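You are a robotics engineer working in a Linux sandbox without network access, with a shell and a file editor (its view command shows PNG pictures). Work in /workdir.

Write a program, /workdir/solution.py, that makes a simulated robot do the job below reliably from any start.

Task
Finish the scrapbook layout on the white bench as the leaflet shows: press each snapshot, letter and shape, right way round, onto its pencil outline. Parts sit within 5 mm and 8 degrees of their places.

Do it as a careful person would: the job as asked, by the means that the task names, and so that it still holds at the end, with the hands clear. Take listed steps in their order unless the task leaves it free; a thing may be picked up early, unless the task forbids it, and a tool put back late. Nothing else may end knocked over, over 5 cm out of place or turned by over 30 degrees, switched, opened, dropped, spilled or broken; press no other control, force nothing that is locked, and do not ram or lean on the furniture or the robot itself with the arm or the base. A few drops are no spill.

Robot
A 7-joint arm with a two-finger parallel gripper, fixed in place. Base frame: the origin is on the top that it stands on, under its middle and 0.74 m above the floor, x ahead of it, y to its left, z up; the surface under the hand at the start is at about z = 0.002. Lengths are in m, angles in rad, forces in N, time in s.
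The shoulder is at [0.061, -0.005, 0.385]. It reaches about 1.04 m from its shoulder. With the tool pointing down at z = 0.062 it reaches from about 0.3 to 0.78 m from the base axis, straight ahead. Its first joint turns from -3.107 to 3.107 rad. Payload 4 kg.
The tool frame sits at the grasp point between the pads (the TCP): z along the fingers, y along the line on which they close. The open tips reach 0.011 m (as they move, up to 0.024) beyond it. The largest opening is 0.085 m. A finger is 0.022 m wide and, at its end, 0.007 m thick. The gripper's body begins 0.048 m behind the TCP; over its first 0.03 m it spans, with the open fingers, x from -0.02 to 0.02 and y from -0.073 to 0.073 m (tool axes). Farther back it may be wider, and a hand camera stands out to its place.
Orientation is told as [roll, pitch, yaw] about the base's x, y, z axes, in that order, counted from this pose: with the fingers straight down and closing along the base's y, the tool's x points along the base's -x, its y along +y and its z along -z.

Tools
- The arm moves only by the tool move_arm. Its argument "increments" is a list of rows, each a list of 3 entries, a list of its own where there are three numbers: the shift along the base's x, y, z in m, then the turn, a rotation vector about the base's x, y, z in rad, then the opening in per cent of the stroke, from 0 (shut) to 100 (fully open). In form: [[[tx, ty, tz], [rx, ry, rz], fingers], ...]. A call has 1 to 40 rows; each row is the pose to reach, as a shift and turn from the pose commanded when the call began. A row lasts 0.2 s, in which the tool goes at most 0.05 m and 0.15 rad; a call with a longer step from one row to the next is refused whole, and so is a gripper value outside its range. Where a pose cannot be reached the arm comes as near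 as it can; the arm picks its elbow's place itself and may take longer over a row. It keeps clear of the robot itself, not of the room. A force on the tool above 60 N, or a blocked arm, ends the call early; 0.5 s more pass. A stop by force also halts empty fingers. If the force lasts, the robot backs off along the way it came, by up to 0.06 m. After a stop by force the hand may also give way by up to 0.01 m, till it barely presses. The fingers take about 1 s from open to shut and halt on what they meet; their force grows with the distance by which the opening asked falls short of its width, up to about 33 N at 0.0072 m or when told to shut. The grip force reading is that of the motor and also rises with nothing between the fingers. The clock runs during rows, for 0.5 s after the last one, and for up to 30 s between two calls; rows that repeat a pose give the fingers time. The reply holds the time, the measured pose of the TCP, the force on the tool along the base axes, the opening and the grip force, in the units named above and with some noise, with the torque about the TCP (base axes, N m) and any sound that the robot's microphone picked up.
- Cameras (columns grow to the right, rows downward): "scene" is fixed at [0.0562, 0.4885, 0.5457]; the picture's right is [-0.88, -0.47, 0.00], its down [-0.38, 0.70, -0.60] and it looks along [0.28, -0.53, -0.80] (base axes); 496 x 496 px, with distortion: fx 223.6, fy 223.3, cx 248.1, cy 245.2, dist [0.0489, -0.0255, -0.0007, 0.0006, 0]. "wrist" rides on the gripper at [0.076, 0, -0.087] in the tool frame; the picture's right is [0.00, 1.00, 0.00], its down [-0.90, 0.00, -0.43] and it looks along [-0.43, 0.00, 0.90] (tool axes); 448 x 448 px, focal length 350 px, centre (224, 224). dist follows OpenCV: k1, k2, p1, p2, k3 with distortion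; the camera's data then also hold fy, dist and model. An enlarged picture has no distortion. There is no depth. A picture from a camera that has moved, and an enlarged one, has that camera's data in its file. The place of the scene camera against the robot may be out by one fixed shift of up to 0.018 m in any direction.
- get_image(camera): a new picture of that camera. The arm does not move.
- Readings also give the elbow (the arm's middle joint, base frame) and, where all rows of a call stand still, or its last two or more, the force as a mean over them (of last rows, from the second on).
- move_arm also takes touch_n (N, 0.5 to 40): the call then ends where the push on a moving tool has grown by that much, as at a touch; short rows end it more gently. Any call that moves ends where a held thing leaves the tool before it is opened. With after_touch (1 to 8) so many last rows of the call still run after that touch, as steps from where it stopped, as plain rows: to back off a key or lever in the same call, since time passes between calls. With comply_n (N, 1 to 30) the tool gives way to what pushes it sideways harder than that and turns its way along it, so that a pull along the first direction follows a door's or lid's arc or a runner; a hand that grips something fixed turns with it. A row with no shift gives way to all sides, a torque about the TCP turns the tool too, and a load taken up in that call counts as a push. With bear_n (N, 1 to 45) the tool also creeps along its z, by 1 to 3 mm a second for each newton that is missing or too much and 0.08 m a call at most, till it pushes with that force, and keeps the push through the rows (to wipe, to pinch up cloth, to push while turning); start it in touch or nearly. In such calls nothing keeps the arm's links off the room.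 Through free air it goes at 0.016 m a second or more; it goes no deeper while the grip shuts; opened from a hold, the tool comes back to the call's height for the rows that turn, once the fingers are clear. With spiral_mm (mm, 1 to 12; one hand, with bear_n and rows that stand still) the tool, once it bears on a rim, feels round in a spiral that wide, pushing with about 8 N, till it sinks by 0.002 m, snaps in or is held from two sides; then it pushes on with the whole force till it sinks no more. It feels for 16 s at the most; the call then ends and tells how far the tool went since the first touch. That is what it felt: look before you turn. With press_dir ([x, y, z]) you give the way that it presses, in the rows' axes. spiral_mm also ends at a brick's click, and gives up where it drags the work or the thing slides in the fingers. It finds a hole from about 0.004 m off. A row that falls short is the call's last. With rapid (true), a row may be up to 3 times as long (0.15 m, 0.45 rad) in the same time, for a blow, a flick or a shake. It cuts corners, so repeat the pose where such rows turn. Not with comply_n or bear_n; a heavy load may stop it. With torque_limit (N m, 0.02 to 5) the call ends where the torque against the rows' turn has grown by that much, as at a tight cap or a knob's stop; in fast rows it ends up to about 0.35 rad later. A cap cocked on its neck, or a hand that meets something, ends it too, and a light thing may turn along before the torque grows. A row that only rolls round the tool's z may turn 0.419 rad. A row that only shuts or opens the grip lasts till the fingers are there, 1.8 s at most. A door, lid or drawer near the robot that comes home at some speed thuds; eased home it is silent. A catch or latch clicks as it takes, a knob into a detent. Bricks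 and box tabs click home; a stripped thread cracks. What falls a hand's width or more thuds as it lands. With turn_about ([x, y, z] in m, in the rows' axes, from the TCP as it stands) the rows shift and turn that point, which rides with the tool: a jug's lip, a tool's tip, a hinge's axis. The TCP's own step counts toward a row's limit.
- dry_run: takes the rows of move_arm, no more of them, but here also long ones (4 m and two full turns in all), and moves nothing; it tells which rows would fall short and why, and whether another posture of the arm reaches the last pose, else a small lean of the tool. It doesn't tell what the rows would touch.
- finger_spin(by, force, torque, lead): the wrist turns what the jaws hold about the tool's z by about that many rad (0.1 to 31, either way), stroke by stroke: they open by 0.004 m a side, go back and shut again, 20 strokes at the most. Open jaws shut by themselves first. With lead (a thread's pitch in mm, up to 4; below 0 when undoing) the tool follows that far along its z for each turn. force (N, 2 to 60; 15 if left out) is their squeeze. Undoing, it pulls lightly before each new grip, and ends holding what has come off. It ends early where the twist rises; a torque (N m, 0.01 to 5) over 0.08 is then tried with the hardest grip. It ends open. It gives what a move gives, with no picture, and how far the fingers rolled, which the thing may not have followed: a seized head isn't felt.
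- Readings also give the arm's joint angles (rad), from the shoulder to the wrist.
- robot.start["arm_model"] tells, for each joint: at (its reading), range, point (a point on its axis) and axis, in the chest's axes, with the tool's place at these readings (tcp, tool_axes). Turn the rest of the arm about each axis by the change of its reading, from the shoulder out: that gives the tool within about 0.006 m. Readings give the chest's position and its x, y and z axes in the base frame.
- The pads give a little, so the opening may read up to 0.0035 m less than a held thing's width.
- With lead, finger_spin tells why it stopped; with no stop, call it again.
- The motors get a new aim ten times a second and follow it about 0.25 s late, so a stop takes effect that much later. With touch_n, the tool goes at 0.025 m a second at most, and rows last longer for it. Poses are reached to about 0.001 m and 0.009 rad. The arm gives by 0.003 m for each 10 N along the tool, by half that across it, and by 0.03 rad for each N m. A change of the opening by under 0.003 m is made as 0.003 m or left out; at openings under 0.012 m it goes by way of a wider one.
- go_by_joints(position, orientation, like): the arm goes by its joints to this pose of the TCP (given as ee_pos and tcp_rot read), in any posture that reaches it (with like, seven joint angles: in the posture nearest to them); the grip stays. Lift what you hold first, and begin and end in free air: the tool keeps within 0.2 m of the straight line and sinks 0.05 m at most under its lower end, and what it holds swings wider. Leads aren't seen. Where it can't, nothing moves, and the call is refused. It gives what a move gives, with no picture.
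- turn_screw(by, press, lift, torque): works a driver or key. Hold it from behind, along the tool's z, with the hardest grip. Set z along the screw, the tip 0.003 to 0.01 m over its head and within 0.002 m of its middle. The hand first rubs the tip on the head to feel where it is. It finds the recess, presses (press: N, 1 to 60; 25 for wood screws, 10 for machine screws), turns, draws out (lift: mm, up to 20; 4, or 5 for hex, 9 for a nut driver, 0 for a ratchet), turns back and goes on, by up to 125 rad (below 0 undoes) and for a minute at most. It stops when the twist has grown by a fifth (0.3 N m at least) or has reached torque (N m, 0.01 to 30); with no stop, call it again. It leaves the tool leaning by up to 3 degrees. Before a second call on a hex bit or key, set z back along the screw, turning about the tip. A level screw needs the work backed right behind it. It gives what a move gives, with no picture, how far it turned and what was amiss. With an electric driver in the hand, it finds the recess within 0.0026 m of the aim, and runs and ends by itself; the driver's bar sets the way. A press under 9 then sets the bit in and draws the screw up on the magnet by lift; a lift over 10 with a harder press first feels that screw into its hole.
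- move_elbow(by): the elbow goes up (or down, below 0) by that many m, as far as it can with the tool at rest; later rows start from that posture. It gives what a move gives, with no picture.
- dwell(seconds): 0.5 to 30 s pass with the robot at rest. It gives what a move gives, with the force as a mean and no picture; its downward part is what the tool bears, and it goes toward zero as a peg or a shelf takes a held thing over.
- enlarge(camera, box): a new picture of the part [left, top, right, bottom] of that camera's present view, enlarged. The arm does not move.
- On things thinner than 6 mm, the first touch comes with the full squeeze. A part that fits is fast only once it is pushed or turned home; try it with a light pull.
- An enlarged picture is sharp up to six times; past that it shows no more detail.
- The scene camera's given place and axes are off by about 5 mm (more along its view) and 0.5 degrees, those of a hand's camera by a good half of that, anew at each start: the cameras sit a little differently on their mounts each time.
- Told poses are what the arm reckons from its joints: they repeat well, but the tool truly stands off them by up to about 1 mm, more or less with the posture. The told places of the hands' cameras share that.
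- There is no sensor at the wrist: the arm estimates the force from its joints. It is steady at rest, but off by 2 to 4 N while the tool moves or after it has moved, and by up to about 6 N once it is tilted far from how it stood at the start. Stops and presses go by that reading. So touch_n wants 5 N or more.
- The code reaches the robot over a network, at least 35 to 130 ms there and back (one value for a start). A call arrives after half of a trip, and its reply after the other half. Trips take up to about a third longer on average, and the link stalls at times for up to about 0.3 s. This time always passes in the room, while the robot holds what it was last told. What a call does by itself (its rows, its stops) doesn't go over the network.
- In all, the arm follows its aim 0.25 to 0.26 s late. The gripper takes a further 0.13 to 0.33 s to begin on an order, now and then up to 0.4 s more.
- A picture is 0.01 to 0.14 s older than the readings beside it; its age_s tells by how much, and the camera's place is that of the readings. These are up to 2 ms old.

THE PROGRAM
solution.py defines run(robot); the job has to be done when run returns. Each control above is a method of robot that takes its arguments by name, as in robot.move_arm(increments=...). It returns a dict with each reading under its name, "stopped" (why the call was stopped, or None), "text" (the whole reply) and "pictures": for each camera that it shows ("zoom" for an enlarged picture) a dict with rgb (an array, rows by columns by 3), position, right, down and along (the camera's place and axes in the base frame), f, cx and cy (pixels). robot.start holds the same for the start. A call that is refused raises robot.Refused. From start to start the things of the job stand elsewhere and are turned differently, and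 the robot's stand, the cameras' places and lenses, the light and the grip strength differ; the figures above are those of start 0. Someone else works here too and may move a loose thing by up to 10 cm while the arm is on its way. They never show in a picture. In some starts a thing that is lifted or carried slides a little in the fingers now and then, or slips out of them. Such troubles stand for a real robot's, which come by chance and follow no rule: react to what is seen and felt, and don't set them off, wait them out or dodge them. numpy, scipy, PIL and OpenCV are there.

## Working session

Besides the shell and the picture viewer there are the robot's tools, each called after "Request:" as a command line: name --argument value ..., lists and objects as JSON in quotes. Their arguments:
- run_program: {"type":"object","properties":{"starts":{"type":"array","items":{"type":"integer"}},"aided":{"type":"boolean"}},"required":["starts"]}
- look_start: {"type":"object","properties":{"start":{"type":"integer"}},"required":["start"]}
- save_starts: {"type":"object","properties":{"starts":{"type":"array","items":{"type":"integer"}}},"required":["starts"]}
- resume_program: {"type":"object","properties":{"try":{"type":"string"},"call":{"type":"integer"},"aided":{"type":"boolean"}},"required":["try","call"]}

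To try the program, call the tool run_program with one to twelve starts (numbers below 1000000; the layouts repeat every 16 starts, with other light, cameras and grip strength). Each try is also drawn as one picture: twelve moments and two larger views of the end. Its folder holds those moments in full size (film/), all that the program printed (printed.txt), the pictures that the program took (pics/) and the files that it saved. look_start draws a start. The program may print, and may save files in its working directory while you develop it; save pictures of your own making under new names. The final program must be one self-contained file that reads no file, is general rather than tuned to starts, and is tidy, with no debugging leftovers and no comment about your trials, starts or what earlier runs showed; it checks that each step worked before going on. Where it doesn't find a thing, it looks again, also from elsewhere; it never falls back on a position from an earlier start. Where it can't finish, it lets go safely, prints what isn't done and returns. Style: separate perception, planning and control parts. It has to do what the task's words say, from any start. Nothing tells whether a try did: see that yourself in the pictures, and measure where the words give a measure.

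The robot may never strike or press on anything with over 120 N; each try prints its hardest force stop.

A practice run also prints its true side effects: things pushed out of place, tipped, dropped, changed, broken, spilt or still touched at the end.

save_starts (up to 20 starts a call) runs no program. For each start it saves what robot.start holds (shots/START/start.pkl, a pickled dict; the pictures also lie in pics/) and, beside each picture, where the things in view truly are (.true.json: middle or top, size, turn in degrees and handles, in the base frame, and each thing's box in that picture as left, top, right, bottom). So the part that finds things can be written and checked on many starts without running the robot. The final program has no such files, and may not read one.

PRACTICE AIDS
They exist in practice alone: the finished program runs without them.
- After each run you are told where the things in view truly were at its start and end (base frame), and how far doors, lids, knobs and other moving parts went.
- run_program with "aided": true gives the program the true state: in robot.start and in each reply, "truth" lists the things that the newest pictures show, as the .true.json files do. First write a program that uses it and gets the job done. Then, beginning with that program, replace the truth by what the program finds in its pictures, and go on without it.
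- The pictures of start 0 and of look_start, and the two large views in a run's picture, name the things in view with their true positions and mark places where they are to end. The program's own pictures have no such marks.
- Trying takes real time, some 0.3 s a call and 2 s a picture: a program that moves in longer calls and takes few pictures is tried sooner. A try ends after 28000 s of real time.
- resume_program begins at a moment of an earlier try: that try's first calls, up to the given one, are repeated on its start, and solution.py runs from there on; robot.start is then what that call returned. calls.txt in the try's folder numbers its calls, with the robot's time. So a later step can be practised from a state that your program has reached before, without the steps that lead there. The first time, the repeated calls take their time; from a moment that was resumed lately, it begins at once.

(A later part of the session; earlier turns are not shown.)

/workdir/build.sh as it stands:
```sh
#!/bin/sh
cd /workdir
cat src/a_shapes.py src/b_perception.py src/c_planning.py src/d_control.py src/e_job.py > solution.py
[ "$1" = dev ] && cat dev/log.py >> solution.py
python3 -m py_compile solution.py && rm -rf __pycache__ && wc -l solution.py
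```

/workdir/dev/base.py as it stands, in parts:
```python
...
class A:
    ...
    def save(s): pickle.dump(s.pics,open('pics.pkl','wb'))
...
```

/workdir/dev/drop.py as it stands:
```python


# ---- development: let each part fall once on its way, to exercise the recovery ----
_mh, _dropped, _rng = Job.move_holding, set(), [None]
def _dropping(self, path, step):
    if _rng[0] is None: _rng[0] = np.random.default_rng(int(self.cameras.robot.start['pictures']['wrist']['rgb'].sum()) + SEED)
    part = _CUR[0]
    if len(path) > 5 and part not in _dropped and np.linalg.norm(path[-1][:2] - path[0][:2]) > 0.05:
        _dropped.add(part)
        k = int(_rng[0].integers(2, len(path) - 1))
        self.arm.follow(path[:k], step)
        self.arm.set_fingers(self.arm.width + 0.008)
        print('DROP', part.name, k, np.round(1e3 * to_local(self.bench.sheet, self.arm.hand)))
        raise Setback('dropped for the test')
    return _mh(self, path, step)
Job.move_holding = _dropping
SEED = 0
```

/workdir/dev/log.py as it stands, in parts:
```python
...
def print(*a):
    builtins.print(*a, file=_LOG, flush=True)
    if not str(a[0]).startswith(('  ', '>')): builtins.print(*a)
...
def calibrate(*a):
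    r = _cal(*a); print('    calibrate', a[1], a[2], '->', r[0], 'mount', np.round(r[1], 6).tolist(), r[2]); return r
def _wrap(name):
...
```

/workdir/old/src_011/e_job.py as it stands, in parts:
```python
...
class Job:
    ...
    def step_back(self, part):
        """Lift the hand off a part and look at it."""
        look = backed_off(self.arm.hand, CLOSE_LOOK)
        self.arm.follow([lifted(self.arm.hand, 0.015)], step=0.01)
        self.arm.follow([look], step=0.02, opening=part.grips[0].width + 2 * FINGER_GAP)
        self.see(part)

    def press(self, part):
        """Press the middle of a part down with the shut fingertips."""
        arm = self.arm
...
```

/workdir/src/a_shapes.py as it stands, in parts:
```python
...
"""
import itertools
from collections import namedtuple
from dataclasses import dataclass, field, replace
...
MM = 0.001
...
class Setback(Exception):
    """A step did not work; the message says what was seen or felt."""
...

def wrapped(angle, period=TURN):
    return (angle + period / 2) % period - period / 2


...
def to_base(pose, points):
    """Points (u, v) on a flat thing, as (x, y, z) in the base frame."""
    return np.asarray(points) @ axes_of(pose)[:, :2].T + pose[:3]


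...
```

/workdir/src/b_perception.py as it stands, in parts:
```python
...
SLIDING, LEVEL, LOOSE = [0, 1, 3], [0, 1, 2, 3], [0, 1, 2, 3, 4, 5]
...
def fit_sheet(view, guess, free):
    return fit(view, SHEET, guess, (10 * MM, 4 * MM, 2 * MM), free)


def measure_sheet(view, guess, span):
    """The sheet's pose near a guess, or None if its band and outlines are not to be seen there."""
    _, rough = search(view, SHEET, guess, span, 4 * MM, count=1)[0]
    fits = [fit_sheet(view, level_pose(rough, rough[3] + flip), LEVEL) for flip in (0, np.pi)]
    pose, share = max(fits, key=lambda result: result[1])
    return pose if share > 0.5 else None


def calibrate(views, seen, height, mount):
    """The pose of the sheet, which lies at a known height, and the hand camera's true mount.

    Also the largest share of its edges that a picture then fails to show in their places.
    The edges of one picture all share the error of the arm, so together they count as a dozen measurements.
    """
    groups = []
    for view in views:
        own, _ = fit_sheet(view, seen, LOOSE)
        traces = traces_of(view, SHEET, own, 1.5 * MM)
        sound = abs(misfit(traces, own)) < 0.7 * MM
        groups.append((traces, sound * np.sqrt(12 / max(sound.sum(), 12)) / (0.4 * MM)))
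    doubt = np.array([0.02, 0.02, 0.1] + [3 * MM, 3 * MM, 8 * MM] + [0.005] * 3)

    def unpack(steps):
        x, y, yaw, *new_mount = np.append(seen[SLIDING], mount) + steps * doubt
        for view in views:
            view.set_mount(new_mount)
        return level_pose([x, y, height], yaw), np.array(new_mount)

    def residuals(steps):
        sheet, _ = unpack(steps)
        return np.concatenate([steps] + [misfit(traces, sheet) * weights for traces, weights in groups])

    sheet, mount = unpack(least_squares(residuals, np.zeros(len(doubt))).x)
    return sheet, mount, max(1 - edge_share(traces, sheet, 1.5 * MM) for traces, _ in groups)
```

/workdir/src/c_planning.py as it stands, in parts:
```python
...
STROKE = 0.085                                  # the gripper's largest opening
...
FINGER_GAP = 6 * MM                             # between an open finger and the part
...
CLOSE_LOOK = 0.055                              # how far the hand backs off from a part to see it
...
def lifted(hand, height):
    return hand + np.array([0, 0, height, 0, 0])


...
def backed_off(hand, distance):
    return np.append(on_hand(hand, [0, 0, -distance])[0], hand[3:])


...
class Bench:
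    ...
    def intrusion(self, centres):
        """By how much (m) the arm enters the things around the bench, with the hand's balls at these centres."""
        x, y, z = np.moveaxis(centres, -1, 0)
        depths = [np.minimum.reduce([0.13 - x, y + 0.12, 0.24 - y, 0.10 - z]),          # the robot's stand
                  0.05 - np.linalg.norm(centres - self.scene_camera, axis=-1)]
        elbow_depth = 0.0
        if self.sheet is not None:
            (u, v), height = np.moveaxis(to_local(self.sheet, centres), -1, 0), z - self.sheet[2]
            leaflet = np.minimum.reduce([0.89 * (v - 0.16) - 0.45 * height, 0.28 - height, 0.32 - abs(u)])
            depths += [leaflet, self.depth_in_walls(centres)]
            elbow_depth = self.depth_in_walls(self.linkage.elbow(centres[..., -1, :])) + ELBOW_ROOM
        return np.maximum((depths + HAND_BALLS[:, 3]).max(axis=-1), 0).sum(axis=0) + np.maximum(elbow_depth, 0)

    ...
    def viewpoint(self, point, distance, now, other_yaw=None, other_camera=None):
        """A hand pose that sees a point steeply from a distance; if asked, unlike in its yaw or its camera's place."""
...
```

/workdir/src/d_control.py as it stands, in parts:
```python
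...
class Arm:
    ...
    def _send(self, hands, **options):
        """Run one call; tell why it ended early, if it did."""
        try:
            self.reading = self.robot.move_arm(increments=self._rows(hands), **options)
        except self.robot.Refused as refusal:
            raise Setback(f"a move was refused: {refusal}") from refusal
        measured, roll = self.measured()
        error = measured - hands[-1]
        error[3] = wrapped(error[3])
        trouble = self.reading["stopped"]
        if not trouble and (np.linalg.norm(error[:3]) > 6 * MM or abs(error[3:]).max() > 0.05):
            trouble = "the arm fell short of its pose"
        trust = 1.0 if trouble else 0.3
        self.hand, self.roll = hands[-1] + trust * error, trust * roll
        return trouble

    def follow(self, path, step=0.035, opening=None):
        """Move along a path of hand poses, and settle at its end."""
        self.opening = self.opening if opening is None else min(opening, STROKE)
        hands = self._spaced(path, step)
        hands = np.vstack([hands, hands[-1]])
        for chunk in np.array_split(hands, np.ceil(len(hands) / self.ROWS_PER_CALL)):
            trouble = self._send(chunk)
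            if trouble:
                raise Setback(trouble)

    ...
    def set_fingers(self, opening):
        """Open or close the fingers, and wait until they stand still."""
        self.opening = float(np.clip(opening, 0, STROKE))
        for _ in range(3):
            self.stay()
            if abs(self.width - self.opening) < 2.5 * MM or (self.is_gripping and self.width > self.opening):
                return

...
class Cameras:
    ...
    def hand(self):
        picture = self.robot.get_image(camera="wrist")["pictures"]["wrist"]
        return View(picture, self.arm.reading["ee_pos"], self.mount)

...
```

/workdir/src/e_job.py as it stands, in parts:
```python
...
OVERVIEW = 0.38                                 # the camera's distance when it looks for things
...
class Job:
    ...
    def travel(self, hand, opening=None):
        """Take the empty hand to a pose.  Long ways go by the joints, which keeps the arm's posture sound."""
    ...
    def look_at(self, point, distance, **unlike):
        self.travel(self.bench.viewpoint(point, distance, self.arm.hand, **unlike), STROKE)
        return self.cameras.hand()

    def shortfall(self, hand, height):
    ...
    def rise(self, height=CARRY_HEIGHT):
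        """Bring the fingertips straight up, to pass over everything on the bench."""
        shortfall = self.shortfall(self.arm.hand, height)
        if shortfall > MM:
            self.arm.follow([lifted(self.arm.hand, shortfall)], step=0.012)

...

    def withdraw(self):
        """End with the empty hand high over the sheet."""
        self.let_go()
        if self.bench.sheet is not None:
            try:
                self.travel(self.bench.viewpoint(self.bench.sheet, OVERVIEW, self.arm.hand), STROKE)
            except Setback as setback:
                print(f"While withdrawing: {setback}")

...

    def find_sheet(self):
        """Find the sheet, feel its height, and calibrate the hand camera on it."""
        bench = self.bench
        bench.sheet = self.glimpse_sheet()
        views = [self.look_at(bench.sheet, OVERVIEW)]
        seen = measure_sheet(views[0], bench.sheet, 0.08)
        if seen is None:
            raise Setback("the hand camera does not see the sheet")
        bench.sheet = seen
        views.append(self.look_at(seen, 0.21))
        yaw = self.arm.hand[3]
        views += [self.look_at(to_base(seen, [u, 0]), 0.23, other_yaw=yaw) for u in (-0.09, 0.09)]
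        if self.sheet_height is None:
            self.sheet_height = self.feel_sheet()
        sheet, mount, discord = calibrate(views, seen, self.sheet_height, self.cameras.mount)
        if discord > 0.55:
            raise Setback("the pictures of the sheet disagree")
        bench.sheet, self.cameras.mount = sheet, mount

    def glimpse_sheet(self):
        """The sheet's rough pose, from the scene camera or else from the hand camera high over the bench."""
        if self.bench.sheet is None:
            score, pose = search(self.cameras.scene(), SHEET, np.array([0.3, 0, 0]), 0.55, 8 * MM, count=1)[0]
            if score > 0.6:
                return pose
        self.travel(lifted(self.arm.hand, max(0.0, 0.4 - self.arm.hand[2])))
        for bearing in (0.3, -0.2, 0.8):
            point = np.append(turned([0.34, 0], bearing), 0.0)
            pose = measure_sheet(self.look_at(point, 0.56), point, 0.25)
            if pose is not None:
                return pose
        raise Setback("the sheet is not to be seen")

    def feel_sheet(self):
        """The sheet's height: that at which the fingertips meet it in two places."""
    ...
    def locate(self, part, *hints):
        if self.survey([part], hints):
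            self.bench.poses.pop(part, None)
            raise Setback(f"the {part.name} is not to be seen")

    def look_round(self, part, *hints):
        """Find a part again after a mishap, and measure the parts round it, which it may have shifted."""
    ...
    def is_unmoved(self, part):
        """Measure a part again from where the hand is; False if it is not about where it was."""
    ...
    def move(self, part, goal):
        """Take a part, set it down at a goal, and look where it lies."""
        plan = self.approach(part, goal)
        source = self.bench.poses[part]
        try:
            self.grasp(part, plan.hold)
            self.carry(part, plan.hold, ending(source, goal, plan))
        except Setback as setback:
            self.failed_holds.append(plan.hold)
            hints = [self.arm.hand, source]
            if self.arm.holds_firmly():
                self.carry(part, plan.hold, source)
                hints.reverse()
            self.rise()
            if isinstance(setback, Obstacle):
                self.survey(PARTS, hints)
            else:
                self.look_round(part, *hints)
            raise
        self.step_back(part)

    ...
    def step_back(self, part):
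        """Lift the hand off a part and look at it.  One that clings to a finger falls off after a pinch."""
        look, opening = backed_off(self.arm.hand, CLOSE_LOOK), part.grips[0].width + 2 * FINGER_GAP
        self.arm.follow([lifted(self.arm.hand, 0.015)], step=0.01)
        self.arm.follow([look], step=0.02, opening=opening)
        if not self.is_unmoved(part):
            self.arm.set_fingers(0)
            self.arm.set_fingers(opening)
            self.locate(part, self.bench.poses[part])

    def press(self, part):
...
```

```bash
cd /workdir; sed -n 1,48p runs/019_start10/log.txt | sed -E 's/ +T$//; s/, /,/g; s/ +/ /g; s/ q \[.*el [0-9.]+//' | cut -c1-230; grep calibrate runs/01[69]_start*/log.txt | sed -E 's/ +/ /g; s/calibrate \[[^]]*\]//' | cut -c1-200 | awk '!s[$1]++'
```

```text
> find_sheet
 #1 pic get_image
 #2 t3.8 J0.07 [0.3214,0.1092,0.274] [0.002,0.3,-1.204] F [0.0,-0.8,-0.7] w 0.0852 0.1
 #3 t4.8 n2 [0.3215,0.1095,0.274] [0.002,0.3,-1.194] F [0.1,-0.9,-0.6] w 0.0852 0.0
 #4 pic get_image
 #5 t8.9 n6 [0.3219,0.1385,0.1094] [-0.005,0.3,-1.201] F [0.0,-3.6,0.5] w 0.0852 0.1
 #6 pic get_image
 #7 t23.2 J0.06 [0.2683,0.277,0.1295] [0.005,0.302,2.885] F [0.5,-2.9,0.6] w 0.0852 0.0
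 #8 t24.3 n2 [0.2682,0.2768,0.1295] [-0.007,0.297,2.881] F [0.4,-2.5,0.8] w 0.0852 0.0
 #9 pic get_image
 #10 t27.0 J0.06 [0.2802,0.1177,0.1303] [0.0,0.298,2.287] F [0.1,-0.2,1.6] w 0.0852 0.1
 #11 t28.1 n2 [0.2803,0.1178,0.1291] [0.0,0.299,2.277] F [0.3,-0.3,2.1] w 0.0852 0.0
 #12 pic get_image
 #13 t33.5 J0.06 [0.3574,0.1325,0.0694] [0.002,-0.004,2.285] F [-0.8,-2.1,0.0] w 0.0852 0.1
 #14 t35.0 n2 [0.3575,0.1327,0.0649] [-0.002,0.007,2.278] F [-0.1,-1.6,1.3] w 0.0017 1.1
 #15 t36.3 n3 [0.3575,0.1327,0.0649] [-0.002,0.007,2.278] F [0.0,-1.6,1.3] w 0.0 28.0
 #16 t40.0 n21T [0.3573,0.1325,0.028] [-0.002,0.007,2.276] F [-0.7,-2.8,-0.2] w 0.0 29.2 stopped in row 15: the force on the tool changed by as much as was ask
 #17 t41.6 n5 [0.3574,0.1326,0.065] [-0.002,-0.002,2.287] F [0.1,-2.2,-1.3] w 0.0 27.4
 #18 t42.6 n2 [0.3274,0.1318,0.0645] [0.002,-0.002,2.285] F [1.0,-2.8,-0.2] w 0.0 28.0
 #19 t43.9 n3 [0.3275,0.1318,0.0644] [0.002,-0.003,2.285] F [1.1,-2.8,-0.1] w 0.0 27.8
 #20 t47.4 n21T [0.327,0.1326,0.0281] [0.002,-0.003,2.285] F [-0.7,-2.6,2.1] w 0.0 29.1 stopped in row 15: the force on the tool changed by as much as was ask
 #21 t49.1 n5 [0.3273,0.1329,0.0647] [0.002,-0.003,2.285] F [-0.7,-2.5,1.0] w 0.0 27.8
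 calibrate [0.3074 0.1767 0.0055 4.7084 0. 0. ] 0.003906332289091163 -> [0.3106 0.1722 0.0039 4.7085 0. 0. ] mount [-0.00062,-0.029765,-0.108245,-0.002816,0.006067,0.002487] 0.6474694589877836
While finding the sheet: the pictures of the sheet disagree
> let_go
 #22 t50.8 n3 [0.3273,0.1328,0.0645] [0.002,-0.003,2.285] F [-0.7,-2.5,1.0] w 0.0 27.4
> find_sheet
 #23 t51.8 n2 [0.327,0.1325,0.0697] [0.002,-0.003,2.285] F [-1.0,-2.9,-0.1] w 0.0 27.7
 #24 t56.2 J0.00 [0.327,0.1327,0.3998] [0.002,-0.003,2.285] F [0.8,-1.3,-1.2] w 0.0 28.0
 #25 t57.2 n2 [0.3272,0.1325,0.3996] [0.002,-0.003,2.285] F [0.7,-1.2,-1.2] w 0.0 27.9
 #26 t59.2 J0.08 [0.3031,0.1252,0.4538] [0.0,0.298,2.281] F [-0.1,-1.2,-1.6] w 0.0 28.1
 #27 t60.2 n2 [0.3044,0.1249,0.4543] [0.0,0.298,2.281] F [-0.1,-1.1,-1.1] w 0.0415 0.1
 #28 pic get_image
 #29 t65.8 n7 [0.2903,0.1925,0.2799] [0.002,0.3,2.283] F [-0.4,-3.3,0.9] w 0.0847 0.1
 #30 pic get_image
 #31 t69.9 n6 [0.287,0.1952,0.1091] [0.002,0.299,2.283] F [-0.3,-2.3,2.4] w 0.0847 0.1
 #32 pic get_image
 #33 t77.8 J0.04 [0.3047,0.215,0.129] [-0.002,0.302,-1.805] F [-0.5,-2.4,-1.8] w 0.0847 0.1
 #34 t78.9 n2 [0.3049,0.2148,0.1299] [0.007,0.298,-1.792] F [0.3,-2.0,-1.7] w 0.0847 0.2
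 #35 pic get_image
 #36 t88.3 J0.06 [0.312,0.0341,0.1292] [0.0,0.3,-1.602] F [-0.1,-1.8,-0.9] w 0.0847 0.1
 #37 t89.3 n2 [0.3128,0.0332,0.1303] [-0.002,0.301,-1.595] F [0.2,-1.9,-1.5] w 0.0847 0.1
 #38 pic get_image
 calibrate [0.3139 0.1649 0.0052 4.7082 0. 0. ] 0.003906332289091163 -> [0.3118 0.1655 0.0039 4.7057 0. 0. ] mount [0.001373,-0.032322,-0.110344,-0.001739,0.000576,0.003587] 0.556786703601108
While finding the sheet: the pictures of the sheet disagree
> let_go
 #39 t91.2 n3 [0.3128,0.0332,0.1302] [-0.002,0.301,-1.595] F [0.2,-2.3,-1.4] w 0.0847 0.2
> find_sheet
runs/016_start1/log.txt:  0.003956332289091161 -> [0.3101 0.1697 0.004 4.7111 0. 0. ] mount [-0.000476, -0.032066, -0.117255, -0.000866, 0.004071, -0.005449] 0.09404761904761905
runs/016_start2/log.txt:  0.00345633228909116 -> [0.3094 0.1697 0.0035 4.7115 0. 0. ] mount [0.001841, -0.033562, -0.111084, 0.001648, 0.000846, -0.002384] 0.08525754884547065
runs/016_start4/log.txt:  0.003756332289091162 -> [0.3094 0.1201 0.0038 4.7134 0. 0. ] mount [-0.002407, -0.034759, -0.107226, 0.002355, 0.00014, -0.005488] 0.12577639751552794
runs/016_start5/log.txt:  0.00400633228909116 -> [0.31 0.1202 0.004 4.7121 0. 0. ] mount [0.000274, -0.032304, -0.114517, -0.00237, -0.004214, -0.005183] 0.15007656967840732
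runs/016_start7/log.txt:  0.004206332289091164 -> [ 0.375 -0.0639 0.0042 3.9244 0. 0. ] mount [-0.001587, -0.035242, -0.110091, -0.00141, -0.000379, -0.001778] 0.09225092250922506
runs/016_start9/log.txt:  0.003956332289091164 -> [0.31 0.02 0.004 4.7117 0. 0. ] mount [0.000841, -0.030736, -0.109838, 0.001544, -0.001823, -0.000444] 0.2069444444444445
runs/019_start0/log.txt:  0.00410633228909116 -> [0.3101 0.12 0.0041 4.7091 0. 0. ] mount [-1.2e-05, -0.030779, -0.115053, 0.002402, 0.003014, 0.004741] 0.12343749999999998
runs/019_start10/log.txt:  0.003906332289091163 -> [0.3106 0.1722 0.0039 4.7085 0. 0. ] mount [-0.00062, -0.029765, -0.108245, -0.002816, 0.006067, 0.002487] 0.6474694589877836
runs/019_start3/log.txt:  0.0040563322890911635 -> [ 0.3752 -0.0637 0.0041 3.9271 0. 0. ] mount [0.000974, -0.036666, -0.100774, -0.001808, -0.004659, -0.00468] 0.08133086876155271
runs/019_start6/log.txt:  0.0038063322890911615 -> [0.3101 0.1203 0.0038 4.7119 0. 0. ] mount [-0.001889, -0.033857, -0.11308, 0.004358, 0.00278, -0.000598] 0.13043478260869568
```

```bash
cd /workdir && f(){ sed -E 's/ +T$//; s/, /,/g; s/ +/ /g; s/ q \[.*el [0-9.]+//' | cut -c1-150; }; for k in "6:letter P" "0:heart"; do r=runs/019_start${k%%:*}; n=$(grep -n "^DROP ${k#*:}" $r/log.txt | cut -d: -f1); sed -n "$((n-9)),$((n+9))p" $r/log.txt | f; echo; done; grep -n -B6 "While laying the letter F: the arm" runs/019_start0/log.txt | head -0; n=$(grep -n "^DROP letter F" runs/019_start0/log.txt | cut -d: -f1);  sed -n "$((n-2)),$((n+8))p" runs/019_start0/log.txt | sed -E 's/ +T$//; s/, /,/g; s/ +/ /g' | cut -c1-200
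```

```text
> grasp letter P grip 90 twist -6.28 lean 0.0 tip -2.0
 #279 t408.4 n3 [0.3185,0.4822,0.0485] [-0.002,0.0,-1.576] F [1.1,0.2,0.2] w 0.052 0.1
 #280 t410.1 n6T [0.3183,0.4829,0.0313] [-0.002,0.0,-1.576] F [0.9,1.5,0.5] w 0.052 0.1
 #281 t411.7 n3 [0.3183,0.4829,0.0316] [0.0,0.0,-1.585] F [1.5,1.1,1.6] w 0.0364 3.8
 #282 t412.9 n3 [0.3184,0.4828,0.0315] [0.0,0.0,-1.585] F [1.7,1.0,1.4] w 0.0364 3.9
> carry letter P grip 90 twist -6.28 lean 0.0 tip -2.0 
 #283 t414.3 n4 [0.3183,0.4825,0.0522] [-0.002,0.0,-1.585] F [1.3,2.9,2.5] w 0.0364 3.5
 #284 t416.1 n6 [0.3446,0.3836,0.0531] [-0.001,-0.002,-1.576] F [0.2,0.3,-0.7] w 0.0364 4.7
 #285 t417.7 n3 [0.3446,0.3837,0.053] [-0.001,-0.002,-1.576] F [0.4,0.2,-0.4] w 0.0444 0.4
DROP letter P 9 [-264. 34.]
 #286 t418.9 n3 [0.3445,0.3837,0.053] [-0.001,-0.002,-1.576] F [0.3,0.3,-0.5] w 0.0444 0.6
> survey 
 #287 t420.1 n3 [0.3448,0.384,0.0665] [-0.001,-0.002,-1.576] F [-0.6,-1.3,-0.3] w 0.044 0.0
 #288 t422.2 J0.05 [0.3433,0.3463,0.2881] [0.002,0.304,-1.599] F [1.2,2.3,-0.2] w 0.044 0.0
 #289 t423.7 n2 [0.3437,0.3472,0.2875] [-0.005,0.297,-1.599] F [0.8,1.0,-0.2] w 0.0848 0.0
 #290 pic get_image
 #291 pic enlarge
 sight6 letter P [ 0.2386 0.4777 0.0104 4.735 -0.0395 0.0767] like 0.84 share 0.66 dguess [-1.7 0.9 -3.4 1.7] err [-143.4 128.7 -273.6 3.3] tilt 87
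 sight6 letter O [ 0.242 0.4719 0.0255 4.8527 -0.3232 0.194 ] like 0.23 share 0.22 dguess [ 3.4 -5.8 15.1 6.7] err [ 2. 126.9 7.5 8. ] tilt 0

> grasp heart grip 0 twist -7.85 lean 0.0 tip -2.0
 #908 t1406.8 n3 [0.2442,0.4109,0.0484] [-0.002,0.005,3.142] F [0.4,-1.5,1.4] w 0.0559 0.2
 #909 t1408.7 n6T [0.2442,0.4108,0.0314] [-0.002,0.005,3.142] F [-1.2,-1.3,1.9] w 0.0559 0.0
 #910 t1410.5 n3 [0.2442,0.4108,0.0316] [-0.002,0.005,3.133] F [0.5,1.3,2.4] w 0.0405 3.5
 #911 t1411.8 n3 [0.2442,0.4107,0.0315] [-0.002,0.005,3.133] F [0.5,0.1,2.7] w 0.0408 3.3
> carry heart grip 0 twist -7.85 lean 0.0 tip -2.0 
 #912 t1413.2 n4 [0.2447,0.4108,0.053] [-0.002,0.005,3.133] F [1.0,0.1,0.4] w 0.0408 3.7
 #913 t1415.3 n7 [0.2971,0.2939,0.0531] [0.0,-0.003,3.133] F [0.5,-0.2,0.5] w 0.0408 3.3
 #914 t1416.9 n3 [0.297,0.2936,0.0531] [0.002,-0.002,3.133] F [1.0,-0.7,1.7] w 0.0491 0.7
DROP heart 10 [-174. -14.]
 #915 t1418.2 n3 [0.297,0.2937,0.0529] [0.002,-0.002,3.135] F [1.0,-0.3,1.2] w 0.0491 0.3
> survey 
 #916 t1419.4 n3 [0.2969,0.2937,0.067] [0.002,-0.002,3.133] F [0.0,1.2,-0.7] w 0.0491 0.0
 #917 t1422.0 J0.01 [0.2599,0.2962,0.2889] [-0.002,0.3,3.084] F [-1.1,1.0,1.5] w 0.0491 0.1
 #918 t1423.5 n2 [0.2607,0.295,0.2871] [-0.002,0.3,3.084] F [-0.8,1.0,0.5] w 0.0853 0.1
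 #919 pic get_image
 #920 pic enlarge
 sight6 heart [ 0.2443 0.3468 0.0123 2.9101 0.0109 -0.3175] like 0.59 share 0.38 dguess [ 1.8 0.2 -1.8 -103.2] err [ -18.7 89.8 -271.7 -19.3] tilt 86
 #921 pic enlarge

 #756 t1182.8 n3 [0.2376,0.4591,0.0558] [0.007,0.398,1.562] F [2.5,0.2,-0.2] w 0.0367 3.4 q [1.31,1.14,0.08,1.21,0.04,1.18,-2.86] el 0.56
 #757 t1184.0 n3 [0.2378,0.4591,0.0556] [-0.001,0.394,1.564] F [1.0,-2.1,-1.1] w 0.0443 0.1 q [1.31,1.13,0.09,1.22,0.04,1.17,-2.86] el 0.56
DROP letter F 3 [-339. -74.]
 #758 t1185.3 n3 [0.2378,0.4591,0.0555] [-0.001,0.394,1.564] F [1.0,-2.1,-1.0] w 0.0443 0.1 q [1.31,1.13,0.09,1.22,0.04,1.17,-2.86] el 0.56
> survey 
 #759 t1186.5 n3 [0.2372,0.459,0.0696] [-0.001,0.394,1.564] F [-0.2,0.0,0.0] w 0.0443 0.0 q [1.31,1.11,0.09,1.22,0.04,1.19,-2.86] el 0.57
 #760 t1190.4 J0.01 [0.2291,0.4635,0.2905] [0.002,0.195,2.681] F [0.4,1.1,0.7] w 0.0443 0.0 q [1.34,0.56,0.01,1.49,0.2,1.14,-1.88] el 0.74
 #761 t1191.9 n2 [0.2286,0.4634,0.2903] [-0.002,0.204,2.686] F [0.3,0.8,0.3] w 0.0848 0.1 q [1.35,0.56,0.02,1.49,0.21,1.14,-1.89] el 0.74
 #762 pic get_image
 #763 pic enlarge
 sight6 letter F [ 0.2382 0.4503 0.0112 4.6841 -0.002 -0.0498] like 0.99 share 1.00 dguess [-0.9 0.7 -2.9 -1.3] err [ 1.2 -0.7 1.2 -0.6] tilt 0
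```

```bash
cd /workdir && python3 - <<'EOF'
from PIL import Image
import numpy as np
a=[Image.open(p).convert('RGB').resize((600,600)) for p in ('runs/019_start6/p0290.png','runs/019_start0/p0919.png')]
Image.fromarray(np.hstack([np.array(x) for x in a])).save('v/a.png')
EOF
n=$(grep -n "While laying the letter F: the arm" runs/019_start0/log.txt | cut -d: -f1);  sed -n "$((n-5)),$((n+1))p" runs/019_start0/log.txt | sed -E 's/ +T$//; s/, /,/g; s/ +/ /g' | cut -c1-400; grep -n -B5 "left the tool; the commanded pose is$\|left the tool; the comm[a-z ]* *T*$" runs/019_start[03]/log.txt | grep -v While | sed -E 's/runs.019_//; s/.log.txt//; s/ +T$//; s/, /,/g; s/ +/ /g; s/ q \[.*el [0-9.]+//' | cut -c1-140 | head -40
```

```text
 #772 pic get_image
 #773 pic enlarge
 sight6 heart [ 0.2379 0.4114 0.0207 4.711 -0.002 0.0044] like 0.99 share 1.00 dguess [ 0. 0.8 10.6 0.1] err [ 0.9 0.4 2.7 -0.1] tilt 0
 REFUSED #774 go_by_joints {'position': [0.11709003111229842,0.3387222871667732,0.2588498197373647],'orientation': [0.0004628839031994847,0.6997122227980497,-2.600000088566653],'like': [2.023898671315502,0.3265357864879326,0.010616267282756664,2.3981571494481138,1.1931424502113461,0.756944867232405,-2.514368520150774]} it found no way there; nothing moved
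 #775 t1217.5 n6 [0.128,0.3504,0.2617] [-0.005,0.648,-2.625] F [-1.8,-0.1,0.1] w 0.0848 0.0 q [1.46,0.37,-0.57,2.34,1.23,0.91,-2.48] el 0.78 ["out of reach,approached as far as the arm can: row 5 (row 5: the arm would meet the robot's body; short by 0.017 m and 0.052 rad)"]
While laying the letter F: the arm fell short of its pose
> let_go
start0-485- sight3 letter O [ 0.2402 0.3448 0.017 4.6994 -0.0224 0.0103] like 0.98 share 0.99 dguess [-0.2 -0.2 0. 0.3] err [ 0.2 -0.2 -1. -
start0-486-> grasp letter O grip 90 twist -6.28 lean 0.0 tip -2.2
start0-487- #342 t534.8 n3 [0.2404,0.3447,0.0477] [-0.001,0.0,-1.59] F [-0.3,0.7,-0.2] w 0.0524 0.0
start0-488- #343 t536.6 n6T [0.2403,0.3455,0.0302] [-0.002,0.0,-1.581] F [1.7,0.8,1.3] w 0.0524 0.1
start0-489- #344 t538.9 n3 [0.2403,0.3454,0.0311] [-0.004,0.0,-1.581] F [0.9,1.0,3.5] w 0.0335 20.0
start0:490: #345 t539.9 n3 [0.2404,0.3455,0.0311] [-0.004,0.0,-1.581] F [1.3,0.6,1.7] w 0.0365 2.9 stopped in row 3: the held thing left the
--
start0-935- #663 t1034.9 n4 [0.325,0.2845,0.0441] [0.002,0.602,1.583] F [0.5,-0.4,-0.9] w 0.0524 0.1
start0-936- #664 t1036.8 n6T [0.3253,0.2855,0.0285] [0.002,0.602,1.592] F [0.9,-0.7,0.0] w 0.0524 0.1
start0-937- #665 t1038.7 n3 [0.3254,0.2858,0.0287] [0.002,0.602,1.592] F [-0.2,-0.9,0.6] w 0.0367 3.9
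start0-938- #666 t1040.0 n3 [0.3254,0.2857,0.0287] [0.002,0.602,1.592] F [-0.6,-0.5,0.9] w 0.0367 3.2
start0-939-> carry letter U grip 90 twist -9.42 lean 0.6 tip 0.4 
start0:940: #667 t1042.3 n4 [0.3258,0.2857,0.0554] [0.0,0.599,1.594] F [0.7,-0.4,-2.5] w 0.0351 0.0 stopped in row 4: the held thing left th
--
start0-961- #683 t1065.4 n2 [0.3339,0.1701,0.284] [-0.002,0.0,2.079] F [-0.5,0.8,0.9] w 0.0853 0.0
start0-962- #684 pic get_image
start0-963- #685 pic enlarge
start0-964- sight6 teal snapshot [ 0.312 0.2087 0.0116 4.7077 0.0029 -0.0075] like 0.85 share 1.00 dguess [ 0.1 -1.2 -0.2 -0.1] err [ 1. -1.
start0-965- triang teal snapshot [0.3118 0.2094 0.0096 4.7096 0.0061 0.0096] tiltdeg 0.7 err [ 0.8 -0.6 -0.4 -0.2] tilt 0
--
start0-977- #692 t1076.5 n5T [0.3253,0.2872,0.0281] [-0.007,0.698,1.597] F [0.4,0.0,-0.8] w 0.0524 0.1
start0-978- #693 t1077.7 n3 [0.3251,0.2874,0.0286] [0.004,0.702,1.599] F [1.0,-0.6,-1.4] w 0.0367 3.2
start0-979- #694 t1079.0 n3 [0.3251,0.2874,0.0286] [0.004,0.702,1.599] F [1.0,-0.8,-0.9] w 0.0367 3.3
start0-980-> carry letter U grip 90 twist -9.42 lean 0.7 tip 0.4 
start0-981- #695 t1081.1 n4 [0.3254,0.2867,0.0546] [0.003,0.698,1.599] F [-0.4,1.0,-1.5] w 0.0308 15.8
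start0:982: #696 t1082.0 n12 [0.3161,0.2703,0.0548] [0.003,0.698,1.599] F [0.8,-0.7,-0.4] w 0.0351 0.0 stopped in row 1: the held thing left
--
start0-1003- #712 t1110.6 n2 [0.3082,0.0939,0.263] [0.007,0.6,-1.597] F [0.9,-0.7,2.0] w 0.0853 0.1
start0-1004- #713 pic get_image
start0-1005- #714 pic enlarge
start0-1006- sight6 teal snapshot [0.3114 0.2098 0.0113 4.711 0.0116 0.0028] like 0.84 share 1.00 dguess [-0. -0.7 -0.1 0.1] err [ 0.4 -0.2 
start0-1007- triang teal snapshot [0.3114 0.2102 0.0102 4.7099 0.0052 0.0005] tiltdeg 0.3 err [ 0.4 0.2 0.2 -0.1] tilt 0
--
start0-1204- #852 t1326.7 n3 [0.3129,0.2865,0.0413] [0.003,0.004,0.038] F [0.4,-0.6,1.8] w 0.0524 0.1
start0-1205- #853 t1328.6 n6T [0.3128,0.2865,0.0261] [0.003,0.004,0.038] F [1.5,-0.7,0.1] w 0.0524 0.0
start0-1206- #854 t1330.4 n3 [0.3131,0.2862,0.0273] [-0.007,-0.002,0.038] F [0.7,0.6,3.8] w 0.0365 2.9
start0-1207- #855 t1331.6 n3 [0.3131,0.2862,0.0274] [0.0,0.001,0.039] F [1.0,-0.1,3.1] w 0.0365 3.0
start0-1208-> carry flower grip 0 twist -4.71 lean 0.0 tip 0.4 
start0:1209: #856 t1333.5 n4 [0.313,0.2862,0.0531] [0.001,0.002,0.043] F [0.4,0.8,1.9] w 0.0356 0.1 stopped in row 4: the held thing left th
--
```

View /workdir/v/a.png

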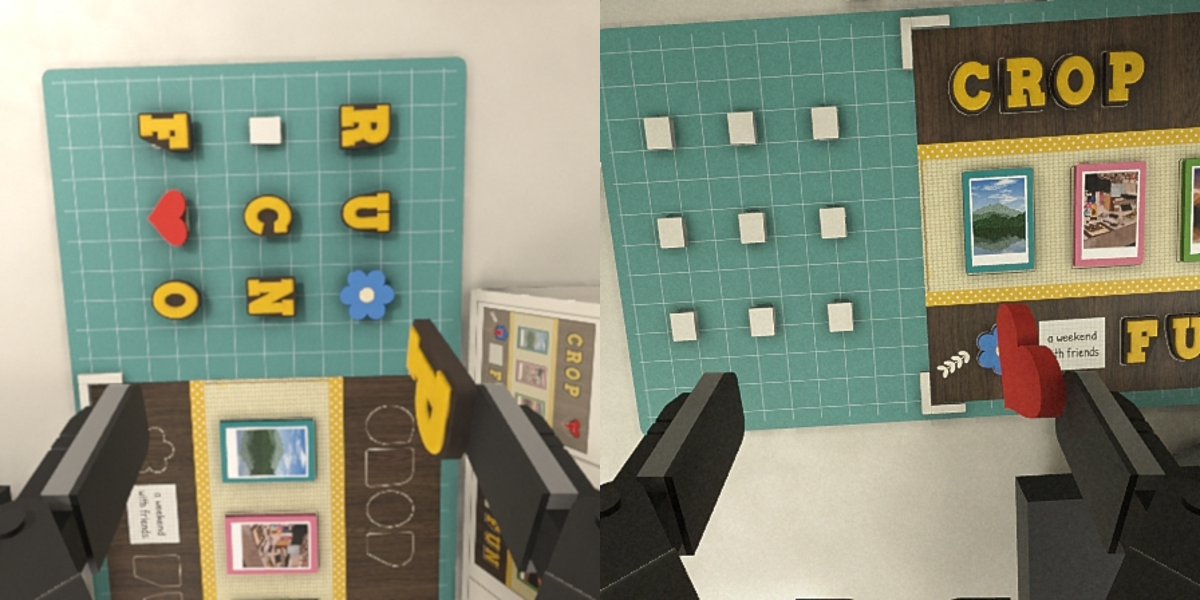

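```bash
cd /workdir && python3 - <<'EOF'
import pickle, numpy as np
for k in range(16):
    st = pickle.load(open(f'shots/{k}/start.pkl','rb'))
    print(k, np.round(st['pictures']['scene']['position'],3), np.round(st['pictures']['scene']['along'],2), st['ee_pos'])
EOF
grep -h "REFUSED" runs/01[169]_start*/log.txt | sed -E "s/.*'position': \[([-0-9.e]{5})[^,]*, ([-0-9.e]{5})[^,]*, ([-0-9.e]{5})[^]]*\], 'orientation': \[[^,]*, ([-0-9.e]{5})[^,]*, ([-0-9.e]{5}).*\} /\1 \2 \3 lean \4 yaw \5 /" | sort | uniq -c | cut -c1-120; grep -h "robot's body\|out of reach" runs/01[169]_start*/log.txt | sed -E 's/ q \[.*el [0-9.]+//; s/ F \[.*\] w/ w/' | cut -c1-260 | head
```

```text
0 [0.056 0.488 0.546] [ 0.28 -0.53 -0.8 ] [0.4087, 0.2094, 0.285]
1 [0.392 0.642 0.705] [-0.39 -0.36 -0.85] [0.0511, 0.4652, 0.2769]
2 [0.224 0.639 0.545] [ 0.18 -0.53 -0.83] [0.4312, 0.278, 0.2502]
3 [ 0.229 -0.492  0.705] [ 0.4   0.38 -0.83] [0.4945, 0.0277, 0.3352]
4 [0.396 0.636 0.547] [-0.21 -0.63 -0.75] [0.1991, 0.385, 0.3288]
5 [0.401 0.488 0.545] [ 0.03 -0.55 -0.83] [0.543, 0.0195, 0.2707]
6 [0.061 0.491 0.547] [ 0.5  -0.44 -0.74] [0.404, 0.1196, 0.2573]
7 [0.223 0.484 0.709] [ 0.14 -0.74 -0.65] [0.4969, 0.2203, 0.3385]
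8 [0.228 0.494 0.704] [ 0.35 -0.3  -0.89] [0.4087, 0.2804, 0.2556]
9 [0.393 0.489 0.546] [-0.33 -0.51 -0.79] [0.2328, 0.3565, 0.278]
10 [0.062 0.492 0.547] [ 0.53 -0.39 -0.75] [0.4736, 0.2663, 0.3186]
11 [0.227 0.636 0.548] [ 0.34 -0.63 -0.7 ] [0.3807, 0.186, 0.3306]
12 [0.06  0.491 0.546] [ 0.47 -0.42 -0.77] [0.318, 0.2949, 0.3141]
13 [0.394 0.492 0.544] [-0.28 -0.38 -0.88] [0.2348, 0.3574, 0.3148]
14 [0.056 0.49  0.705] [ 0.27 -0.45 -0.85] [0.5416, 0.0418, 0.2399]
15 [0.228 0.64  0.706] [ 0.37 -0.47 -0.8 ] [0.5393, 0.071, 0.3256]
      1 0.098 0.430 0.249 lean 0.699 yaw -3.00 it found no way there; nothing moved
      1 0.117 0.338 0.258 lean 0.699 yaw -2.60 it found no way there; nothing moved
      1 0.173 -0.19 0.290 lean 0.199 yaw 2.283 it found no way there; nothing moved
      1 0.173 0.329 0.288 lean 0.299 yaw 2.883 it found no way there; nothing moved
      7 0.173 0.364 0.287 lean 0.299 yaw -3.00 it found no way there; nothing moved
      7 0.174 0.357 0.288 lean 0.299 yaw -2.80 it found no way there; nothing moved
      1 0.179 0.377 0.287 lean 0.299 yaw 2.883 it found no way there; nothing moved
      1 0.187 0.297 0.287 lean 0.299 yaw 2.683 it found no way there; nothing moved
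     15 0.201 -0.08 0.290 lean 0.199 yaw -2.59 it found no way there; nothing moved
      1 0.204 -0.08 0.290 lean 0.199 yaw -2.19 it found no way there; nothing moved
      1 0.221 -0.16 0.290 lean 0.199 yaw 2.283 it found no way there; nothing moved
      1 0.222 -0.14 0.285 lean -0.09 yaw -2.19 it found no way there; nothing moved
      1 0.268 -0.10 0.287 lean 0.299 yaw 3.083 it found no way there; nothing moved
      1 0.269 -0.10 0.296 lean 0.299 yaw 3.083 it found no way there; nothing moved
  #775 t1217.5 n6 [0.128, 0.3504, 0.2617] [-0.005, 0.648, -2.625] w 0.0848 0.0  ["out of reach, approached as far as the arm can: row 5 (row 5: the arm would meet the robot's body; short by 0.017 m and 0.052 rad)"] T
```

```bash
cd /workdir && python3 - <<'EOF'
def sub(path, a, b, count=1):
    s = open(path).read()
    assert s.count(a) >= 1, (path, a)
    open(path, 'w').write(s.replace(a, b, count))
def between(path, a, b, new):
    s = open(path).read()
    i = s.index(a); j = s.index(b, i)
    open(path, 'w').write(s[:i] + new + s[j:])
A, B, P, C, J = 'src/a_shapes.py', 'src/b_perception.py', 'src/c_planning.py', 'src/d_control.py', 'src/e_job.py'
sub(A, '''def wrapped(''', '''class OutOfReach(Setback):
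    """The arm came only near a pose."""


def wrapped(''')
sub(B, '''def calibrate(views, seen, height, mount):
    """The pose of the sheet, which lies at a known height, and the hand camera's true mount.
''', '''def calibrate(views, guesses, height, mount):
    """The pose of the sheet, which lies at a known height, and the hand camera's true mount, from several views.
''')
sub(B, '''    for view in views:
        own, _ = fit_sheet(view, seen, LOOSE)''', '''    for view, guess in zip(views, guesses):
        own, _ = fit_sheet(view, guess, LOOSE)''')
sub(B, "np.append(seen[SLIDING], mount)", "np.append(guesses[0][SLIDING], mount)")
sub(P, '''                  0.05 - np.linalg.norm(centres - self.scene_camera, axis=-1)]''', '''                  0.06 - np.hypot(x + 0.07, y - 0.18),                                  # and its mast
                  0.05 - np.linalg.norm(centres - self.scene_camera, axis=-1)]''')
sub(C, '''        """Run one call; tell why it ended early, if it did."""''', '''        """Run one call; the setback that ended it early, if any."""''')
sub(C, '''        trouble = self.reading["stopped"]
        if not trouble and (np.linalg.norm(error[:3]) > 6 * MM or abs(error[3:]).max() > 0.05):
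            trouble = "the arm fell short of its pose"
''', '''        trouble = None
        if self.reading["stopped"]:
            trouble = Setback(self.reading["stopped"])
        elif np.linalg.norm(error[:3]) > 6 * MM or abs(error[3:]).max() > 0.05:
            trouble = OutOfReach("the arm fell short of its pose")
''')
sub(C, "                raise Setback(trouble)", "                raise trouble")
sub(J, '''        self.travel(self.bench.viewpoint(point, distance, self.arm.hand, **unlike), STROKE)
        return self.cameras.hand()
''', '''        """A picture of a point, from as near to the best place for it as the arm gets."""
        with contextlib.suppress(OutOfReach):
            self.travel(self.bench.viewpoint(point, distance, self.arm.hand, **unlike), STROKE)
        return self.cameras.hand()
''')
sub(A, "import itertools\n", "import contextlib\nimport itertools\n")
between(J, "    def find_sheet(self):", "    def glimpse_sheet(self):", '''    def find_sheet(self):
        """Find the sheet, feel its height, and calibrate the hand camera on it: from afar, then from close by."""
        bench, cameras = self.bench, self.cameras
        bench.sheet = self.glimpse_sheet()
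        overviews = [self.view_sheet()]
        overviews.append(self.view_sheet(other_yaw=self.arm.hand[3]))
        if self.sheet_height is None:
            self.sheet_height = self.feel_sheet()
        views, poses = map(list, zip(*overviews))
        bench.sheet, cameras.mount, _ = calibrate(views, poses, self.sheet_height, cameras.mount)
        views.append(self.look_at(bench.sheet, 0.21))
        yaw = self.arm.hand[3]
        views += [self.look_at(to_base(bench.sheet, [u, 0]), 0.23, other_yaw=yaw) for u in (-0.09, 0.09)]
        sheet, mount, discord = calibrate(views, [bench.sheet] * len(views), self.sheet_height, cameras.mount)
        if discord > 0.55:
            raise Setback("the pictures of the sheet disagree")
        bench.sheet, cameras.mount = sheet, mount

    def view_sheet(self, **unlike):
        """An overview of the sheet, and its pose there."""
        view = self.look_at(self.bench.sheet, OVERVIEW, **unlike)
        pose = measure_sheet(view, self.bench.sheet, 0.08)
        if pose is None:
            raise Setback("the hand camera does not see the sheet")
        self.bench.sheet = pose
        return view, pose

''')
sub(J, '''    def withdraw(self):''', '''    def shed(self):
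        """Pinch once, low over the bench: a part that clings to a finger by its edge then falls off."""
        self.rise()
        self.arm.set_fingers(0)
        self.arm.set_fingers(STROKE / 2)

    def withdraw(self):''')
sub(J, '''                hints.reverse()
            self.rise()
''', '''                hints.reverse()
            self.shed()
''')
sub(J, '''        """Lift the hand off a part and look at it.  One that clings to a finger falls off after a pinch."""
        look, opening = backed_off(self.arm.hand, CLOSE_LOOK), part.grips[0].width + 2 * FINGER_GAP
        self.arm.follow([lifted(self.arm.hand, 0.015)], step=0.01)
        self.arm.follow([look], step=0.02, opening=opening)
        if not self.is_unmoved(part):
            self.arm.set_fingers(0)
            self.arm.set_fingers(opening)
            self.locate(part, self.bench.poses[part])
''', '''        """Lift the hand off a part and look at it."""
        look = backed_off(self.arm.hand, CLOSE_LOOK)
        self.arm.follow([lifted(self.arm.hand, 0.015)], step=0.01)
        self.arm.follow([look], step=0.02, opening=part.grips[0].width + 2 * FINGER_GAP)
        if not self.is_unmoved(part):
            self.shed()
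            self.look_round(part, self.bench.poses[part])
''')
s = open('dev/log.py').read()
s = s.replace("print('    calibrate', a[1], a[2],", "print('    calibrate', a[1][0][:4], a[1][1][:4],")
open('dev/log.py','w').write(s)
EOF
grep -c "TRUTH moved" runs/01[69]_start*/log.txt; grep -h "TRUTH moved" runs/016_start*/log.txt | head -12 | cut -c1-150; grep -n "^> push" -A12 runs/019_start[036]/log.txt | grep -i "push\|T \[\|triang" | sed -E 's/runs.019_//; s/.log.txt//; s/ +T$//; s/, /,/g; s/ +/ /g; s/ q \[.*el [0-9.]+//' | cut -c1-130 | head -40
```

```text
runs/016_start1/log.txt:0
runs/016_start2/log.txt:0
runs/016_start4/log.txt:0
runs/016_start5/log.txt:0
runs/016_start7/log.txt:0
runs/016_start9/log.txt:0
runs/019_start0/log.txt:0
runs/019_start10/log.txt:0
runs/019_start3/log.txt:0
runs/019_start6/log.txt:0
start0:217:> push pink snapshot
start0-221- #147 t229.1 n11T [0.3555,0.0732,0.029] [0.0,0.0,1.541] F [0.9,0.7,1.6] w 0.0 24.2
start0-222- #148 t232.8 n15T [0.3112,0.0752,0.0293] [0.0,0.0,1.541] F [2.7,0.8,0.9] w 0.0 24.5
start0:322:> push teal snapshot
start0-326- #225 t359.3 n11T [0.2659,0.1727,0.0295] [-0.002,-0.002,-1.579] F [1.9,-0.5,-0.4] w 0.0 26.7
start0-327- #226 t362.9 n15T [0.3104,0.1717,0.0295] [-0.002,0.0,-1.579] F [2.1,0.7,0.5] w 0.0 26.5
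start0:785:> push letter N
start0-789- #556 t858.2 n11T [0.3045,0.2103,0.0351] [-0.002,0.007,-1.597] F [1.6,0.2,-0.8] w 0.0 24.1
start0-790- #557 t861.9 n15T [0.2605,0.2117,0.0351] [-0.002,0.007,-1.597] F [2.1,-0.1,-1.6] w 0.0 23.9
start0:817:> push letter N
start0-821- #580 t899.6 n11T [0.2493,0.1843,0.0295] [0.0,-0.002,3.115] F [0.6,0.4,0.8] w 0.0 26.1
start0-822- #581 t904.0 n20T [0.2503,0.2286,0.0293] [0.007,-0.002,3.114] F [0.3,1.8,-0.4] w 0.0 26.6 stopped in row 18: the force 
start3:213:> push pink snapshot
start3-217- #143 t225.1 n11T [0.2614,-0.2079,0.0298] [0.001,0.206,-2.377] F [-0.2,-0.1,-0.2] w 0.0 13.9
start3-218- #144 t228.7 n15T [0.2312,-0.1762,0.0298] [0.001,0.206,-2.377] F [0.0,-0.3,0.2] w 0.0 13.5
start3-225- sight6 pink snapshot [ 0.1986 -0.1422 0.0108 3.91 -0.0021 -0.0168] like 0.87 share 1.00 dguess [ 0.6 0.9 -3.2 0. ] err
start3:306:> push teal snapshot
start3-310- #212 t340.6 n11T [0.379,-0.0006,0.029] [-0.002,0.005,-2.309] F [-0.5,2.0,1.3] w 0.0 16.7
start3-311- #213 t343.2 n10T [0.4006,-0.0206,0.0291] [-0.002,0.005,-2.311] F [-1.4,1.0,1.1] w 0.0 17.1
start3:851:> push letter N
start3-855- #601 t877.6 n11T [0.4175,0.0076,0.0346] [0.0,-0.002,-2.342] F [-0.3,0.2,-0.2] w 0.0 16.9
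start3-856- #602 t879.5 n7T [0.4038,0.0215,0.0355] [0.0,-0.002,-2.34] F [-0.6,-0.1,0.0] w 0.0 17.7
start3:883:> push letter N
start3-887- #625 t917.6 n11T [0.3693,0.0153,0.0292] [0.002,0.0,2.388] F [-0.7,0.6,-0.5] w 0.0 16.8
start3-888- #626 t919.2 n20T [0.3734,0.0203,0.029] [0.0,0.002,2.388] F [-0.9,-0.1,-0.5] w 0.0 16.9 stopped in row 5: the force on 
start3:915:> push letter N
start3-919- #649 t950.8 n11T [0.3752,0.0196,0.0286] [-0.004,0.0,2.478] F [0.0,-0.5,0.3] w 0.0 16.4
start3-920- #650 t954.4 n15T [0.4007,0.0525,0.0289] [0.0,0.0,2.475] F [-1.6,-4.2,1.3] w 0.0 16.3
start6:225:> push pink snapshot
start6-229- #152 t229.0 n11T [0.3383,-0.0291,0.0291] [-0.002,0.003,-1.567] F [-0.5,1.2,-0.6] w 0.0 23.8
start6-230- #153 t231.0 n7T [0.3189,-0.0289,0.0287] [0.0,0.003,-1.567] F [0.6,0.9,0.4] w 0.0 24.3
```

```bash
cd /workdir && ./build.sh dev && cat dev/drop.py >> solution.py
```

```text
1605 solution.py
```

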